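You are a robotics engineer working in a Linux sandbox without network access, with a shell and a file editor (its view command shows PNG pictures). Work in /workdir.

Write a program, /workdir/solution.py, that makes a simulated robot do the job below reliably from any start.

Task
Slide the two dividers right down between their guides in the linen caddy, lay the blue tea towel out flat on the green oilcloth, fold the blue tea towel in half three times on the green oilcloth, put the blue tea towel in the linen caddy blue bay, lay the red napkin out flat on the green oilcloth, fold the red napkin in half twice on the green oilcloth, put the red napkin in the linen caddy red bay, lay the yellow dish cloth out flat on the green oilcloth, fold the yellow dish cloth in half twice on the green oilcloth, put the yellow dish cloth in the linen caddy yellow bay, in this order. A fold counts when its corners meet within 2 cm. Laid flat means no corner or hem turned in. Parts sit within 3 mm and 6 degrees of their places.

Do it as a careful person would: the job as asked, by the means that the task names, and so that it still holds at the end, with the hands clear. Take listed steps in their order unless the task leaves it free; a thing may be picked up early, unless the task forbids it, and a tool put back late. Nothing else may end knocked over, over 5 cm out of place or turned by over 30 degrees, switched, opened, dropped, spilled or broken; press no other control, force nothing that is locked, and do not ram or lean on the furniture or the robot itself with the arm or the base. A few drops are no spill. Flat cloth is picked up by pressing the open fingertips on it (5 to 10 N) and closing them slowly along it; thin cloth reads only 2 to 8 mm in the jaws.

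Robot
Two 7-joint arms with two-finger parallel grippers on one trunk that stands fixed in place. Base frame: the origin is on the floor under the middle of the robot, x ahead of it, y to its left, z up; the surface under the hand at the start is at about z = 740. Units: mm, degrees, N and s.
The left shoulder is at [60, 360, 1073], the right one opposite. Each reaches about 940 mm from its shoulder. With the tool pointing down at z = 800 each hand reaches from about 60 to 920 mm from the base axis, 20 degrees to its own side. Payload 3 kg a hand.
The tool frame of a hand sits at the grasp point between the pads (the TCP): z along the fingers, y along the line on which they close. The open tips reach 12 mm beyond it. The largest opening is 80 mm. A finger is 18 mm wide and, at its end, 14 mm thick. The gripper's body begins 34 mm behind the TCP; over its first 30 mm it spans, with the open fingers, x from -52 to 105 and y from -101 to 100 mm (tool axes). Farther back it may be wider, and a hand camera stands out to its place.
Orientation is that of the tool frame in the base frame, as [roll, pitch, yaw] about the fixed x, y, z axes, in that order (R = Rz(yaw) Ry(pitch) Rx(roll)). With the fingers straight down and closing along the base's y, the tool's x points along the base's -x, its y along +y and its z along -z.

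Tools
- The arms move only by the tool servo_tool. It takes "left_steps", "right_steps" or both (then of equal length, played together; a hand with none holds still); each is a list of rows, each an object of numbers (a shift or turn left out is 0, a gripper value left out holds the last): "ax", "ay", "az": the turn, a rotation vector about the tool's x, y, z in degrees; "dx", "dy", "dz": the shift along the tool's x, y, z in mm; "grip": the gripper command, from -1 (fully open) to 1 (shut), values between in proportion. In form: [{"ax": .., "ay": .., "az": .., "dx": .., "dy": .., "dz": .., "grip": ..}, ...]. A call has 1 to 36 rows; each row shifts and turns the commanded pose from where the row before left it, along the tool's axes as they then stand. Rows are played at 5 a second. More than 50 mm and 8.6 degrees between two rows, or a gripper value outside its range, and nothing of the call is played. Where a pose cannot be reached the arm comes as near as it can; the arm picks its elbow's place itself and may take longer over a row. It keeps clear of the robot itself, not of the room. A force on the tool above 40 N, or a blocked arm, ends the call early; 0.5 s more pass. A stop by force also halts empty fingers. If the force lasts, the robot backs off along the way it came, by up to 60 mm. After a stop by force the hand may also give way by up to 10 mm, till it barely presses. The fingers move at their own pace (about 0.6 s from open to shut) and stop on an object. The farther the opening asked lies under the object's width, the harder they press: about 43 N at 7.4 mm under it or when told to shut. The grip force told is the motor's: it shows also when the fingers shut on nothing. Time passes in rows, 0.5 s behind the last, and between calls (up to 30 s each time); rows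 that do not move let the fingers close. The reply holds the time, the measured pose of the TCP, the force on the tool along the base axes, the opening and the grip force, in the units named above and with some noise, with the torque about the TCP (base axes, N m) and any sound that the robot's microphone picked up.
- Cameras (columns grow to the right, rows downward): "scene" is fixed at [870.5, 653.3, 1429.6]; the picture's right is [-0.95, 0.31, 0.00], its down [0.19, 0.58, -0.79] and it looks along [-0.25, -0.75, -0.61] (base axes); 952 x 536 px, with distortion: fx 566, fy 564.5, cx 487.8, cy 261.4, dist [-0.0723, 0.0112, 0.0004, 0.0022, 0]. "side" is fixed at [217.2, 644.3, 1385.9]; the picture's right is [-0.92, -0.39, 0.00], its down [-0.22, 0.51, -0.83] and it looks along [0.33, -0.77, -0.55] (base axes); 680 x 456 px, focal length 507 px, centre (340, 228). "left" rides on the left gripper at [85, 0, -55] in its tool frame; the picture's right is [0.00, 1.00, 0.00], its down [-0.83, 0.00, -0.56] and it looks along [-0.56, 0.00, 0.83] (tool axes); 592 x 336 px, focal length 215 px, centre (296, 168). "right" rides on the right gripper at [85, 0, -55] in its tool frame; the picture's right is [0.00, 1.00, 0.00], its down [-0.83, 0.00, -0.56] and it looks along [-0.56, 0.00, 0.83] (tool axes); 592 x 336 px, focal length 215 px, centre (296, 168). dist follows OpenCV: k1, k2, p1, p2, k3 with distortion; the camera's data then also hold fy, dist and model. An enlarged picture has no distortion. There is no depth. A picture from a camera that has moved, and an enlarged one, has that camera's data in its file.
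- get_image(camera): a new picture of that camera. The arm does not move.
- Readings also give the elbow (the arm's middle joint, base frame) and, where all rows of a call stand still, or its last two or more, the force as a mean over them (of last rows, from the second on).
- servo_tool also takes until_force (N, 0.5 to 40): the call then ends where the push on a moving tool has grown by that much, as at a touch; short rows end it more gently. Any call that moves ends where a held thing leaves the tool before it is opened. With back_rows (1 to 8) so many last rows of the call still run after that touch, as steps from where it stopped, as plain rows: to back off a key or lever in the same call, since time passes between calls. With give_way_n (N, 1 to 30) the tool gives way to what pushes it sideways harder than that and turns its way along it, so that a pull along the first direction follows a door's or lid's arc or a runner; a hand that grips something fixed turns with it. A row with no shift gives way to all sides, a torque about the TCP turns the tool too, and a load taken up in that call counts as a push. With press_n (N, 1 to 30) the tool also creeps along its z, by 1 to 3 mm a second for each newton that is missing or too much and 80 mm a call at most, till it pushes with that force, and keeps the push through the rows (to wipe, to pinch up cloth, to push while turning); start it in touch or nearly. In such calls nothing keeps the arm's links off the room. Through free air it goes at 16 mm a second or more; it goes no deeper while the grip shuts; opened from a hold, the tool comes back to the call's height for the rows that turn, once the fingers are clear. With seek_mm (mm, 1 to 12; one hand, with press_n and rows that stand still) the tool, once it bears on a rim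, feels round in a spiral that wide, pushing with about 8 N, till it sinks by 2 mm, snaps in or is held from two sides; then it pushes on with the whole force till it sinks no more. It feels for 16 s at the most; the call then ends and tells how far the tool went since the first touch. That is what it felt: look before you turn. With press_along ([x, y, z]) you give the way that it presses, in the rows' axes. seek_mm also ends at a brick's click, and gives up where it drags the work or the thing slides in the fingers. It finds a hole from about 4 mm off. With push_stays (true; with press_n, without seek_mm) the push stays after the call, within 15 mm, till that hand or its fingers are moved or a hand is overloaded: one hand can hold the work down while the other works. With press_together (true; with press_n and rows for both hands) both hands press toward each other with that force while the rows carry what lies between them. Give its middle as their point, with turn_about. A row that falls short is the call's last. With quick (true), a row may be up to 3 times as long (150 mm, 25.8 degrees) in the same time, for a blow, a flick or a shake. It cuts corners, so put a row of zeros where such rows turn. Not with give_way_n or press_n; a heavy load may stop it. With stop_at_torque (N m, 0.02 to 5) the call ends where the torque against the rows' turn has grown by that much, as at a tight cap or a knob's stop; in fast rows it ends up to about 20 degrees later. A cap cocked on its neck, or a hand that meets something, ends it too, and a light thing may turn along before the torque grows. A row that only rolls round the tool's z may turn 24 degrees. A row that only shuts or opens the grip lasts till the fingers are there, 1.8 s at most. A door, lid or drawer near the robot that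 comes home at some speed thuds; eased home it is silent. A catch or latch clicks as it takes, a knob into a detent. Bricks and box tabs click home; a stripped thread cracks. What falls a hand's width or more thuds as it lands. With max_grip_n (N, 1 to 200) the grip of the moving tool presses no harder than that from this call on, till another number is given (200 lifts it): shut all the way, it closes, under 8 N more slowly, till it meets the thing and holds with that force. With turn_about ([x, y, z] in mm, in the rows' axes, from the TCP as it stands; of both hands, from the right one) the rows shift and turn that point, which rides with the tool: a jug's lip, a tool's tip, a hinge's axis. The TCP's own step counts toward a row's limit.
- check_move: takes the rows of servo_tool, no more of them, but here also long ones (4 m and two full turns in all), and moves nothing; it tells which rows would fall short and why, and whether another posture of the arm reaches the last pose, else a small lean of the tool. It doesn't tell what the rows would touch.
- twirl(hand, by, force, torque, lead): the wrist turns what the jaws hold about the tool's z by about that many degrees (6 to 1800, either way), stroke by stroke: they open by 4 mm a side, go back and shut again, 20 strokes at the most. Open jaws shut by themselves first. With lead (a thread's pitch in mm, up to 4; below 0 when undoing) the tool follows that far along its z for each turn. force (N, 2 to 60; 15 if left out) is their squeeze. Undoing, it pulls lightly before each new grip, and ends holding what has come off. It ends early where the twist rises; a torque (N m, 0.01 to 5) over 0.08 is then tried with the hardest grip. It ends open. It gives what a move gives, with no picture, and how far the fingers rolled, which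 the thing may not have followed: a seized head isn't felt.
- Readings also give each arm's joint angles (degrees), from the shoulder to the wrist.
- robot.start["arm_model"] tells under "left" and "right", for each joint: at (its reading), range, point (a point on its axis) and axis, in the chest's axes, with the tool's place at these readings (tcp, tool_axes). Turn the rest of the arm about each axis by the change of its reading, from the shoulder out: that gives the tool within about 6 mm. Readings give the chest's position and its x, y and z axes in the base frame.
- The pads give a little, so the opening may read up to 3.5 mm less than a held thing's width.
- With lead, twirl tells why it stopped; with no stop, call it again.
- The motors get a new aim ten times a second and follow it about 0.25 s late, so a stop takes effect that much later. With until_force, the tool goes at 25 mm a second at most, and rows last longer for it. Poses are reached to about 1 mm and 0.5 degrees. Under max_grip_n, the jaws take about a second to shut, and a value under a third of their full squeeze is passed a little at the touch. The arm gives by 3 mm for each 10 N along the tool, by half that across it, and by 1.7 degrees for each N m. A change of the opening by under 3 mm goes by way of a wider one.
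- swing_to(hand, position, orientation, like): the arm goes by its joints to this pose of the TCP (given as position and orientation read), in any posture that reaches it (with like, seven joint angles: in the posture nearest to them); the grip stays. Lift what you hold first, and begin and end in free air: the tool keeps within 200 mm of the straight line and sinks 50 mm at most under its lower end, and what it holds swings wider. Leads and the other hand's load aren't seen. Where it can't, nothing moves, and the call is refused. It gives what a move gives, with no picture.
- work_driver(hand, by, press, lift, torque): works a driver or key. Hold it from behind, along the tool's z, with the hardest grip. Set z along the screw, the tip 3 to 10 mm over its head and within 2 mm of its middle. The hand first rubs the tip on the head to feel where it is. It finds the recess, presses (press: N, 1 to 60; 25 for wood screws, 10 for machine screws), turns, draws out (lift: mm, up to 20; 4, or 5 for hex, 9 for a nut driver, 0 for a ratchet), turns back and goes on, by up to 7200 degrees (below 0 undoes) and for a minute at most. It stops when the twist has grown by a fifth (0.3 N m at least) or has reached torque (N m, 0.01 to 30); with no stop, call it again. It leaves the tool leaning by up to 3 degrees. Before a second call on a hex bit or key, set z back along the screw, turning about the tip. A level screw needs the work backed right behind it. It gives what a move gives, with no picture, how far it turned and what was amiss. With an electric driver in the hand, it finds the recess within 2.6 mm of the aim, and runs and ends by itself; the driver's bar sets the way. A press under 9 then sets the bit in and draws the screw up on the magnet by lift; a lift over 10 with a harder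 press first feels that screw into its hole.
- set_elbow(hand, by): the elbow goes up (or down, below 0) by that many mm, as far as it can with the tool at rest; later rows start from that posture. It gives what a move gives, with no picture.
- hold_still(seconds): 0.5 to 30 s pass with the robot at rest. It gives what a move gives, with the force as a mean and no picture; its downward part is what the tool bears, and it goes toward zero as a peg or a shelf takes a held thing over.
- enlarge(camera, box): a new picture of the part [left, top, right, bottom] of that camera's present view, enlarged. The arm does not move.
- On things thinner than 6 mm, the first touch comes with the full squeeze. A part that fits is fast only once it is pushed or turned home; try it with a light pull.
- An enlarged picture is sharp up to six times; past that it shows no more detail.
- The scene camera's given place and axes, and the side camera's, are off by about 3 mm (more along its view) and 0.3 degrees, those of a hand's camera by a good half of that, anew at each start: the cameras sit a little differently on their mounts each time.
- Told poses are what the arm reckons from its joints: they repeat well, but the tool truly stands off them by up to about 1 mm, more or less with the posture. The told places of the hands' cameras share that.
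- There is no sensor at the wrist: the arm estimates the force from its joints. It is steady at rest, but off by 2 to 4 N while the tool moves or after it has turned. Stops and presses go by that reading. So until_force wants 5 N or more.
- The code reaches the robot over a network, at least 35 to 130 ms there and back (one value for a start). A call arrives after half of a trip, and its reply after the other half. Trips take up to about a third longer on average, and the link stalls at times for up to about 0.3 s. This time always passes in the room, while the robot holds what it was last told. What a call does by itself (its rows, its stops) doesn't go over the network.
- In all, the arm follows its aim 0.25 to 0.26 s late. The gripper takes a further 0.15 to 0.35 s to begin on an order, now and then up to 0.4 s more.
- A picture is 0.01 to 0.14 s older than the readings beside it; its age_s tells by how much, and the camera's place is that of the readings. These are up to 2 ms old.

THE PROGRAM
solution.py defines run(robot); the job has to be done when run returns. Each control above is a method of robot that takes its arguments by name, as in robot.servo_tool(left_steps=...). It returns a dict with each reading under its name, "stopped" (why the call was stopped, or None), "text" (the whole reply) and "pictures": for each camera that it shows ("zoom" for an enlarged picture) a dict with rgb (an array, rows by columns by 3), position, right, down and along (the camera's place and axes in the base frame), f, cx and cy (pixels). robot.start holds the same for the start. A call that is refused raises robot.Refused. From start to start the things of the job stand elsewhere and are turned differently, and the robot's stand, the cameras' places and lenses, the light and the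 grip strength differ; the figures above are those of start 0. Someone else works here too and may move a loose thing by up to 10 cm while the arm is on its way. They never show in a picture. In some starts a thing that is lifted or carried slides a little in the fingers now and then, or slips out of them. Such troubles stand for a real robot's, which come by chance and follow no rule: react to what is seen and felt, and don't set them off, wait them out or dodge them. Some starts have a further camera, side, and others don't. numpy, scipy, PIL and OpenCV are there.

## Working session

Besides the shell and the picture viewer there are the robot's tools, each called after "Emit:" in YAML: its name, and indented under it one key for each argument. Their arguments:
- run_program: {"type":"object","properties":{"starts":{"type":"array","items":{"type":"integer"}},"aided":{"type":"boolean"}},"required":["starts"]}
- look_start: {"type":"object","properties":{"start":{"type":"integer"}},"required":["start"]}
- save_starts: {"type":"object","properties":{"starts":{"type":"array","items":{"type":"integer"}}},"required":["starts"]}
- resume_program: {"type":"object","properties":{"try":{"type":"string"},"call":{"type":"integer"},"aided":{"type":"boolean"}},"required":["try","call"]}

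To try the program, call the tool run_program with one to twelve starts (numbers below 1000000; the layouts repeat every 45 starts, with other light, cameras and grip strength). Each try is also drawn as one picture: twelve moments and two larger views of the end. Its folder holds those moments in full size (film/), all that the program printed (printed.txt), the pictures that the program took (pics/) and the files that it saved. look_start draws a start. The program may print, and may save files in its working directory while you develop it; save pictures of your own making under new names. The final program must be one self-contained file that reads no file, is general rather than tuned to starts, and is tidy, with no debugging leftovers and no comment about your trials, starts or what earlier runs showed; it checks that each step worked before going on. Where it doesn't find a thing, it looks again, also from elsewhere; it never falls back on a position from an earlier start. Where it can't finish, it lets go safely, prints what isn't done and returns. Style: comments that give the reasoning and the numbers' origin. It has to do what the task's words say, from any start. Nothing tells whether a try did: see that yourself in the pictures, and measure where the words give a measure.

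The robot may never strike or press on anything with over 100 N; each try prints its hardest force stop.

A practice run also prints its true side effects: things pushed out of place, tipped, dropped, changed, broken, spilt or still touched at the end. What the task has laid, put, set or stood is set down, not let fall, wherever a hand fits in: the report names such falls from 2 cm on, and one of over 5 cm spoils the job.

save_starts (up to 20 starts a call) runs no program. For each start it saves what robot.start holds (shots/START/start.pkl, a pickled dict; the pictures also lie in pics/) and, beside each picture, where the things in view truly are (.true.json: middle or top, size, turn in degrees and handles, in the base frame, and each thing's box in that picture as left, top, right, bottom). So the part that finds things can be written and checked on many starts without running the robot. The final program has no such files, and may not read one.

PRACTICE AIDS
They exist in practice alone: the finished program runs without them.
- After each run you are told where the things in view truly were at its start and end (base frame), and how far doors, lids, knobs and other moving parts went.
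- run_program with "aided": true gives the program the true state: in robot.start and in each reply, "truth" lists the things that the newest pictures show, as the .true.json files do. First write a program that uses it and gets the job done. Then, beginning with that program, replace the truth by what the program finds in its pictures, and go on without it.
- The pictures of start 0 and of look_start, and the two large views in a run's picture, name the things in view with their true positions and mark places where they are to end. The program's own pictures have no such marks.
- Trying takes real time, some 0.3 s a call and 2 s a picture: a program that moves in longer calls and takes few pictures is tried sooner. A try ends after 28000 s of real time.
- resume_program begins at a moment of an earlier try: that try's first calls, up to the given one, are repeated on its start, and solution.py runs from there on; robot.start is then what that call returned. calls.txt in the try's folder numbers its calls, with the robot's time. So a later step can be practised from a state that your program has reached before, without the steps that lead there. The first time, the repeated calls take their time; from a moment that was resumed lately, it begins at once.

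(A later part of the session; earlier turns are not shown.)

```bash
cd /workdir; cut -c1-220 runs/042_start9/log.txt
```

```text
[2 t=0 r=76] look 1 0.54 own [[335,-299,741],[564,-4,750],[362,182,747],[499,-110,744]] open 0.55 top 768.0
[4 t=41 r=81]   step {'left': 5.0, 'right': 5.0} ['z2.8 f[0.6 2.  3.8]', 'z3.9 f[ 1.4 -1.1  9.1]']
[5 t=42 r=83]   step {'left': np.float64(1.8599999999999999), 'right': 0.0} ['z2.5 f[-1.1  2.3  9.8]', 'z3.9 f[ 0.9 -1.3 10.3]']
[5 t=42 r=83] bear 2 ['z2.5 f9.8', 'z3.9 f10.3']
[6 t=45 r=90]   jaws ['z2.5 f[-0.7  0.6  9.3]', 'z4.1 f[-1.7  1.  12.3]']
[6 t=45 r=90] pinch 44 ['l z2.5 g2.9', 'r z4.1 g2.9']
[9 t=50 r=103] taut [2.9, 2.9] 409
[13 t=58 r=123]   step {'left': 5.0, 'right': 5.0} ['z6.7 f[-1.9 -1.7  0.5]', 'z6.8 f[1.4 0.6 0. ]']
[14 t=59 r=126]   step {'left': 5.0, 'right': 5.0} ['z2.3 f[-1.2 -2.   3.3]', 'z3.5 f[0.  2.  6.7]']
[15 t=60 r=129]   step {'left': np.float64(2.61), 'right': np.float64(1.5899999999999999)} ['z2.3 f[-0.6 -2.8  2.2]', 'z3.3 f[-0.5  0.4 13.6]']
[16 t=61 r=132] STOP servo_tool row 2 (left hand): the force on the tool passed its limit at 40 N  [367, 105, 754] [34, 22, 3, 153, -13, 5, -42] [365, -299, 756] [6, 16, -2, 160, -67, 12, -18]
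[16 t=61 r=132]   step {'left': 5.0, 'right': 0.0} ['z1.9 f[-2.5  0.8 12.1]', 'z4.0 f[-0.1  1.3  0.6]']
[17 t=62 r=136] STOP servo_tool row 2 (right hand): the force on the tool passed its limit at 40 N  [366, 104, 754] [34, 22, 3, 153, -13, 5, -41] [365, -299, 757] [6, 16, -2, 160, -68, 12, -17]
[17 t=62 r=136]   step {'left': 0.0, 'right': 5.0} ['z2.1 f[-1.1 -1.8  0.9]', 'z4.8 f[ 2.1  0.4 -1.4]']
[18 t=63 r=140] STOP servo_tool row 2 (right hand): the force on the tool passed its limit at 40 N  [367, 104, 754] [34, 22, 3, 153, -13, 6, -41] [365, -298, 756] [6, 16, -2, 160, -69, 11, -16]
[18 t=63 r=140]   step {'left': 5.0, 'right': 5.0} ['z2.1 f[-1.2 -1.6  0.5]', 'z4.4 f[0.1 0.9 0.4]']
[19 t=65 r=144] STOP servo_tool row 2 (right hand): the force on the tool passed its limit at 40 N  [368, 103, 754] [34, 22, 3, 152, -13, 6, -41] [365, -298, 756] [7, 17, -3, 159, -70, 11, -15]
[19 t=65 r=144]   step {'left': 5.0, 'right': 5.0} ['z2.4 f[-1.1 -1.8  1.1]', 'z4.5 f[2.  0.2 0.8]']
[20 t=66 r=148] STOP servo_tool row 2 (right hand): the force on the tool passed its limit at 40 N  [368, 102, 754] [34, 22, 3, 152, -13, 5, -41] [367, -298, 755] [7, 17, -3, 159, -72, 10, -14]
[20 t=66 r=148]   step {'left': 5.0, 'right': 5.0} ['z2.4 f[-1.4 -1.1  1.1]', 'z2.7 f[-6.3 -4.2 37.3]']
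[20 t=66 r=148] bear 7 ['z2.4 f1.1', 'z2.7 f37.3']
[21 t=68 r=155]   jaws ['z1.9 f[-0.7 -2.2  5.3]', 'z3.2 f[1.7 0.6 5.3]']
[25 t=72 r=162] look 2 0.62 own [[373,-334,746],[580,9,750],[345,175,741],[517,-130,748]] open 0.63 top 756.0
[27 t=77 r=168]   step {'left': 5.0, 'right': 5.0} ['z2.1 f[-1.  -1.7  3.3]', 'z3.9 f[-1.  -0.3  5.7]']
[28 t=78 r=170]   step {'left': np.float64(2.01), 'right': np.float64(1.2899999999999998)} ['z2.0 f[-1.  -1.9  6.4]', 'z3.8 f[-0.8 -2.2  9.3]']
[29 t=79 r=172]   step {'left': np.float64(1.0799999999999998), 'right': 0.0} ['z1.9 f[-2.8 -1.1  7.8]', 'z3.8 f[ 2.1 -1.1  9.9]']
[29 t=79 r=172] bear 3 ['z1.9 f7.8', 'z3.8 f9.9']
[30 t=82 r=179]   jaws ['z2.1 f[-0.8 -4.5  9.1]', 'z3.8 f[5.2 0.5 7.2]']
[30 t=82 r=179] pinch 44 ['l z2.1 g3.1', 'r z3.8 g2.7']
[33 t=88 r=196] taut [2.9, 2.7] 408
[37 t=95 r=218]   step {'left': 5.0, 'right': np.float64(2.82)} ['z7.6 f[ 0.  -0.7 -0.7]', 'z10.0 f[-1.   2.8  4. ]']
[38 t=96 r=221]   step {'left': 5.0, 'right': np.float64(2.4)} ['z2.5 f[ 0.4 -1.1  0. ]', 'z6.9 f[-0.1  3.9  1.9]']
[39 t=97 r=223]   step {'left': 5.0, 'right': 5.0} ['z1.8 f[-1.7  0.2 10.3]', 'z2.8 f[-1.5  3.4  5.5]']
[40 t=98 r=225]   step {'left': 0.0, 'right': np.float64(1.95)} ['z1.8 f[-0.8 -0.2  9.8]', 'z2.7 f[-3.6  2.9 10.2]']
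[40 t=98 r=225] bear 4 ['z1.8 f9.8', 'z2.7 f10.2']
[41 t=99 r=228] STOP servo_tool row 3 (right hand): the force on the tool passed its limit at 40 N  [573, 103, 754] [22, 36, 4, 119, -6, 24, -59] [571, -299, 755] [7, 31, 0, 129, -30, 25, -76]
[41 t=99 r=228]   jaws ['z2.4 f[-0.7  1.6  0.4]', 'z3.4 f[ 0.8 -1.5  2.9]']
[41 t=99 r=228] TROUBLE stopped in row 3 (right hand): the force on the tool passed its limit at 40 N (the readings are from after the stop); the commanded pose is now the measured one
[42 t=101 r=231] the blue tea towel could not be laid flat
```

```bash
cd /workdir; wc -l src/*.py dev/*.py; cat dev/bx.sh; cat src/10_head.py src/20_arms.py
```

```text
   106 src/10_head.py
   195 src/20_arms.py
   123 src/30_vision.py
   167 src/40_shape.py
   157 src/50_bench.py
   177 src/55_pinch.py
   280 src/60_spread.py
   172 src/65_fold.py
    14 dev/an20.py
    14 dev/an21.py
     9 dev/an22.py
    15 dev/an23.py
    13 dev/an24.py
    11 dev/an25.py
    13 dev/an34.py
   101 dev/base0.py
    32 dev/col.py
    10 dev/col2.py
    32 dev/col3.py
    62 dev/dbg.py
    23 dev/e1.py
    23 dev/e10.py
    38 dev/e11.py
    11 dev/e12.py
    26 dev/e13.py
    16 dev/e14.py
    23 dev/e15.py
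    29 dev/e16.py
    25 dev/e17.py
    12 dev/e18.py
    39 dev/e2.py
    28 dev/e3.py
     5 dev/e4.py
    13 dev/e5.py
    19 dev/e6.py
     5 dev/e7.py
    15 dev/e8.py
    18 dev/e9.py
    34 dev/fake.py
    13 dev/looks.py
    17 dev/mk.py
     9 dev/mont.py
    19 dev/off1.py
    26 dev/ortho.py
    13 dev/ov.py
   227 dev/x_common.py
    39 dev/x_div.py
    57 dev/x_fold.py
    14 dev/x_see.py
  2539 total
#!/bin/bash
cd /workdir; cat src/10_head.py dev/dbg.py src/[2-8]*.py "$@" > solution.py; python3 -m py_compile solution.py; date
import itertools
import math
from collections import namedtuple

import cv2
import numpy as np
from scipy import ndimage, optimize
from scipy.spatial.transform import Rotation

HANDS = ("left", "right")
OTHER = {"left": "right", "right": "left"}
SIDE = {"left": 1.0, "right": -1.0}         # the sign of y on each hand's own side
UP = np.array([0.0, 0.0, 1.0])

TABLE = 740.0                               # height of the table top, as given
TOUCH = TABLE + 12.0                        # height of the TCP with the finger tips on the table
GIVE = 0.3                                  # mm that an arm gives for each newton along the tool
LAYER = 2.0                                 # what one layer of cloth reads in the jaws


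class Trouble(Exception):
    """A step did not go as planned; the caller tries again or gives up."""


def vec(*values):
    return np.array(values, float)


def unit(v):
    return v / max(np.linalg.norm(v), 1e-9)


def dist(a, b):
    return float(np.linalg.norm(np.asarray(a, float) - b))


def heading(v):
    return math.degrees(math.atan2(v[1], v[0]))


def toward(angle):
    return vec(math.cos(math.radians(angle)), math.sin(math.radians(angle)))


def left_of(v):
    return vec(-v[1], v[0])


def turned(v, angle):
    cos, sin = toward(angle)
    return cos * v + sin * left_of(v)


def wrap(angle, about=0.0, period=360.0):
    return (angle - about + period / 2) % period - period / 2 + about


def at(xy, z):
    return vec(xy[0], xy[1], z)


def eased(share):
    return share * share * (3.0 - 2.0 * share)


def tilt(lean):
    """The rotation that swings downward fingers toward the level direction `lean` (degrees)."""
    return cv2.Rodrigues(np.radians([lean[1], -lean[0], 0.0]))[0]


class Stance:
    """A pose with the fingers down, in numbers that can be blended without losing whole turns.
    The jaws close across the heading `yaw`, and the hand's camera sits opposite to it."""

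    def __init__(self, spot, yaw=0.0, lean=(0.0, 0.0)):
        self.spot, self.yaw, self.lean = np.asarray(spot, float), yaw, np.asarray(lean, float)
        cos, sin = toward(yaw)
        self.axes = tilt(self.lean) @ [[-cos, -sin, 0], [-sin, cos, 0], [0, 0, -1]]

    @property
    def xy(self):
        return self.spot[:2]

    def carry(self, points):
        """Points of the tool frame in the base frame."""
        return self.spot + np.asarray(points) @ self.axes.T

    def moved(self, shift):
        return Stance(self.spot + np.r_[shift, 0.0][:3], self.yaw, self.lean)

    def level(self, z):
        return Stance(at(self.spot, z), self.yaw, self.lean)

    def blend(self, other, share):
        return Stance(self.spot + (other.spot - self.spot) * share,
                      self.yaw + (other.yaw - self.yaw) * share,
                      self.lean + (other.lean - self.lean) * share)

    def angle_to(self, other):
        return math.hypot(other.yaw - self.yaw, dist(other.lean, self.lean))


def each(stances, change):
    return {hand: change(stance) for hand, stance in stances.items()}


# ---------------------------------------------------------------------------------------------
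# The arms: what they can reach, what they would touch, and how they are moved
# ---------------------------------------------------------------------------------------------

SHOULDER = {"left": vec(60, 360, 1073), "right": vec(60, -360, 1073)}
# From robot.start["arm_model"]: the wrist's centre lies 207 mm behind the TCP and 88 mm off the
# tool's axis, and the elbow's range holds it between 201 and 719 mm from the shoulder.
WRIST_BACK, WRIST_OFF, FOLDED, STRETCHED = 207.0, 88.0, 220.0, 712.0
CAMERA_SEAT = vec(85, 0, -55)

# The hand as balls (x, y, z, radius in the tool frame) round the given outline of its body.
HAND_BALLS = np.array([[0, -68, -68, 38], [0, -24, -68, 38], [0, 24, -68, 38], [0, 68, -68, 38],
                       [82, 0, -60, 28], [45, 0, -85, 28], [-25, 0, -65, 31], [0, 0, -130, 56],
                       [-45, 40, -135, 42], [0, 0, -200, 58],
                       [0, 0, -255, 55], [0, 28, -12, 24], [0, -28, -12, 24]], float)
# The rim of the hand's underside, which begins 34 mm behind the TCP.
HAND_RIM = np.array([[x, y, -34] for x in (-32, 0, 32) for y in (-101, -50, 50, 101)]
                    + [[105, 22, -34], [105, -22, -34], [68, 0, -34], [-52, 0, -34]], float)


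def outward(hand, spot):
    return unit((spot[:2] - SHOULDER[hand][:2]))


def wrist_of(hand, stance):
    """Where the wrist's centre comes when it is swung toward the shoulder, as the arm holds it."""
    axis = stance.axes[:, 2]
    back = stance.spot - WRIST_BACK * axis
    home = SHOULDER[hand] - back
    return back + WRIST_OFF * unit(home - (home @ axis) * axis)


def span_of(hand, stance):
    return dist(wrist_of(hand, stance), SHOULDER[hand])


def roll_of(hand, stance):
    """The last joint's angle, roughly: 0 with the camera on the shoulder's side of the hand."""
    return SIDE[hand] * (stance.yaw - heading(outward(hand, stance.spot - WRIST_BACK * stance.axes[:, 2])))


def reaches(hand, stance, spare=0.0):
    """The last joint turns from -209 to 119 degrees; a swung elbow uses up some of that."""
    return FOLDED < span_of(hand, stance) < STRETCHED - spare and -170.0 < roll_of(hand, stance) < 100.0


def eased_reach(hand, stance, most=30.0):
    """The same place with the fingers leaning outward or inward as far as the arm needs it;
    a degree of lean moves the wrist by 3.6 mm."""
    lean = 0.0
    for _ in range(4):
        span = span_of(hand, Stance(stance.spot, stance.yaw, stance.lean + lean * outward(hand, stance.spot)))
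        lean = np.clip(lean + (span - np.clip(span, FOLDED + 25, STRETCHED - 12)) / 3.2, -most, most)
    return Stance(stance.spot, stance.yaw, stance.lean + lean * outward(hand, stance.spot))


def balls_of(hand, stance):
    """Hand, wrist and forearm as balls in the base frame."""
    wrist = wrist_of(hand, stance)
    inward = unit(SHOULDER[hand] - wrist)
    across = at(unit(-left_of(inward)), 0)
    forearm = unit(inward + 0.45 * UP)
    centres = [wrist, wrist + 75 * across, wrist - 30 * across, wrist + 100 * forearm + 55 * across,
               wrist + 100 * forearm, wrist + 200 * forearm]
    return np.vstack([stance.carry(HAND_BALLS[:, :3]), centres]), np.r_[HAND_BALLS[:, 3], 60, 52, 55, 45, 50, 62]


def room_between(stances):
    """The gap between the two arms."""
    (a, ra), (b, rb) = (balls_of(hand, stances[hand]) for hand in HANDS)
    return float((np.linalg.norm(a[:, None] - b[None], axis=2) - ra[:, None] - rb[None]).min())


class Arms:
    """Turns stances in the base frame into the rows of servo_tool and keeps the newest readings."""

    ROW = 0.2                               # seconds that a row lasts

    def __init__(self, robot):
        self.robot = robot
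        self.state = robot.start

    def call(self, tool, **arguments):
        try:
            reply = getattr(self.robot, tool)(**arguments)
        except self.robot.Refused as refusal:
            raise Trouble(f"{tool} was refused: {refusal}") from refusal
        if "left_position" in reply:
            self.state = reply
        dbg_call(self, tool, reply)                                                         #DBG
        return reply

    def stance(self, hand):
        spot = vec(*self.state[hand + "_position"])
        axes = Rotation.from_euler("xyz", self.state[hand + "_orientation"], degrees=True).as_matrix()
        lean = unit(axes[:2, 2]) * math.degrees(math.acos(min(1.0, -axes[2, 2])))
        yaw = heading(-tilt(lean).T @ axes[:, 0])
        by_joint = heading(outward(hand, spot)) + SIDE[hand] * self.state[hand + "_joint angles"][6]
        return Stance(spot, wrap(yaw, by_joint), lean)

    def stances(self, hands=HANDS):
        return {hand: self.stance(hand) for hand in hands}

    def gap(self, hand):
        return self.state[hand + "_finger_gap"]

    def force(self, hand):
        return vec(*self.state[hand + "_ft_force"])

    def play(self, tracks, gaps=None, **options):
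        """Plays one stance a row for each hand; `gaps` holds one opening, or one for each row,
        for all hands or by hand. Returns why the call was stopped, or None."""
        count = len(next(iter(tracks.values())))
        gaps = gaps if isinstance(gaps, dict) else dict.fromkeys(tracks, gaps)
        last = self.stances(tracks)
        for first in range(0, count, 36):
            steps, quick = {}, False
            for hand, track in tracks.items():
                rows = steps[hand + "_steps"] = []
                for index in range(first, min(count, first + 36)):
                    back = last[hand].axes.T
                    shift = back @ (track[index].spot - last[hand].spot)
                    turn = Rotation.from_matrix(back @ track[index].axes).as_rotvec(degrees=True)
                    quick |= bool(np.linalg.norm(shift) > 49.5 or np.linalg.norm(turn) > 8.5)
                    rows.append(dict(zip(("dx", "dy", "dz", "ax", "ay", "az"), map(float, np.r_[shift, turn]))))
                    if gaps[hand] is not None:
                        rows[-1]["grip"] = float(1.0 - np.broadcast_to(gaps[hand], count)[index] / 40.0)
                    last[hand] = track[index]
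            reply = self.call("servo_tool", **steps, **options, **({"quick": True} if quick else {}))
            if reply["stopped"]:
                return reply["stopped"]
        return None

    def follow(self, tracks, gaps=None, **options):
        """As play, but refuses a way that brings the arms together, and minds a stop."""
        now = self.stances()
        room = min(room_between(now) - 2.0, 2.0)
        for stances in zip(*tracks.values()):
            if room_between({**now, **dict(zip(tracks, stances))}) < room:
                raise Trouble("the arms would meet")
        stopped = self.play(tracks, gaps, **options)
        if stopped:
            raise Trouble(stopped)
        if any(dist(self.stance(hand).spot, track[-1].spot) > 15 for hand, track in tracks.items()):
            say('SHORT', {h: (t[-1].spot, t[-1].yaw, t[-1].lean, self.stance(h).spot, self.state[h + '_joint angles']) for h, t in tracks.items()})   #DBG
            raise Trouble("an arm fell short")

    def route(self, legs):
        """Straight lines from the present stances; a leg is ({hand: stance}, speed)."""
        last = self.stances({hand for goal, _ in legs for hand in goal})
        tracks = {hand: [] for hand in last}
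        for goal, speed in legs:
            goal = {**last, **goal}
            seconds = max(max(dist(goal[hand].spot, last[hand].spot) / speed,
                              last[hand].angle_to(goal[hand]) / 75.0) for hand in last)
            count = max(1, math.ceil(seconds / self.ROW))
            for hand in last:
                tracks[hand] += [last[hand].blend(goal[hand], (row + 1) / count) for row in range(count)]
            last = goal
        return tracks

    def move(self, *goals, speed=500.0, gap=None):
        self.follow(self.route([(goal, speed) for goal in goals]), gap)

    def trace(self, curve, seconds, gaps=None):
        """Follows curve(0..1), which gives {hand: stance}, starting and ending gently."""
        now = self.stances()
        for count in range(max(2, round(seconds / self.ROW)), 60):
            stations = [curve(eased((row + 1) / count)) for row in range(count)]
            if all(dist(a[hand].spot, b[hand].spot) < 120 and a[hand].angle_to(b[hand]) < 17
                   for a, b in zip([now] + stations, stations) for hand in b):
                break
        self.follow({hand: [station[hand] for station in stations] for hand in stations[0]}, gaps)

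    def glide(self, goal, seconds):
        """A straight, gentle move, for hands that carry something."""
        start = self.stances(goal)
        self.trace(lambda share: {hand: start[hand].blend(goal[hand], share) for hand in goal}, seconds)

    def grip(self, hands, gaps, **options):
        """Works the jaws, one row for each opening, with the hands standing still."""
        return self.play({hand: [self.stance(hand)] * len(gaps) for hand in hands}, gaps, **options)

    def raise_elbow(self, hand):
        """Turns of the hand swing the elbow aside bit by bit, toward the wall or the other arm.
        With the third and fifth joints at zero it stands on top again."""
        joints = list(self.state[hand + "_joint angles"])
        if abs(joints[2]) > 14:
            stance = self.stance(hand)
            joints[0], joints[2], joints[4] = -SIDE[hand] * heading(outward(hand, stance.spot)), 0.0, 0.0
            self.call("swing_to", hand=hand, position=list(map(float, stance.spot)), like=joints,
                      orientation=self.state[hand + "_orientation"])
            say('elbow', hand, self.state[hand + '_joint angles'])                           #DBG
```

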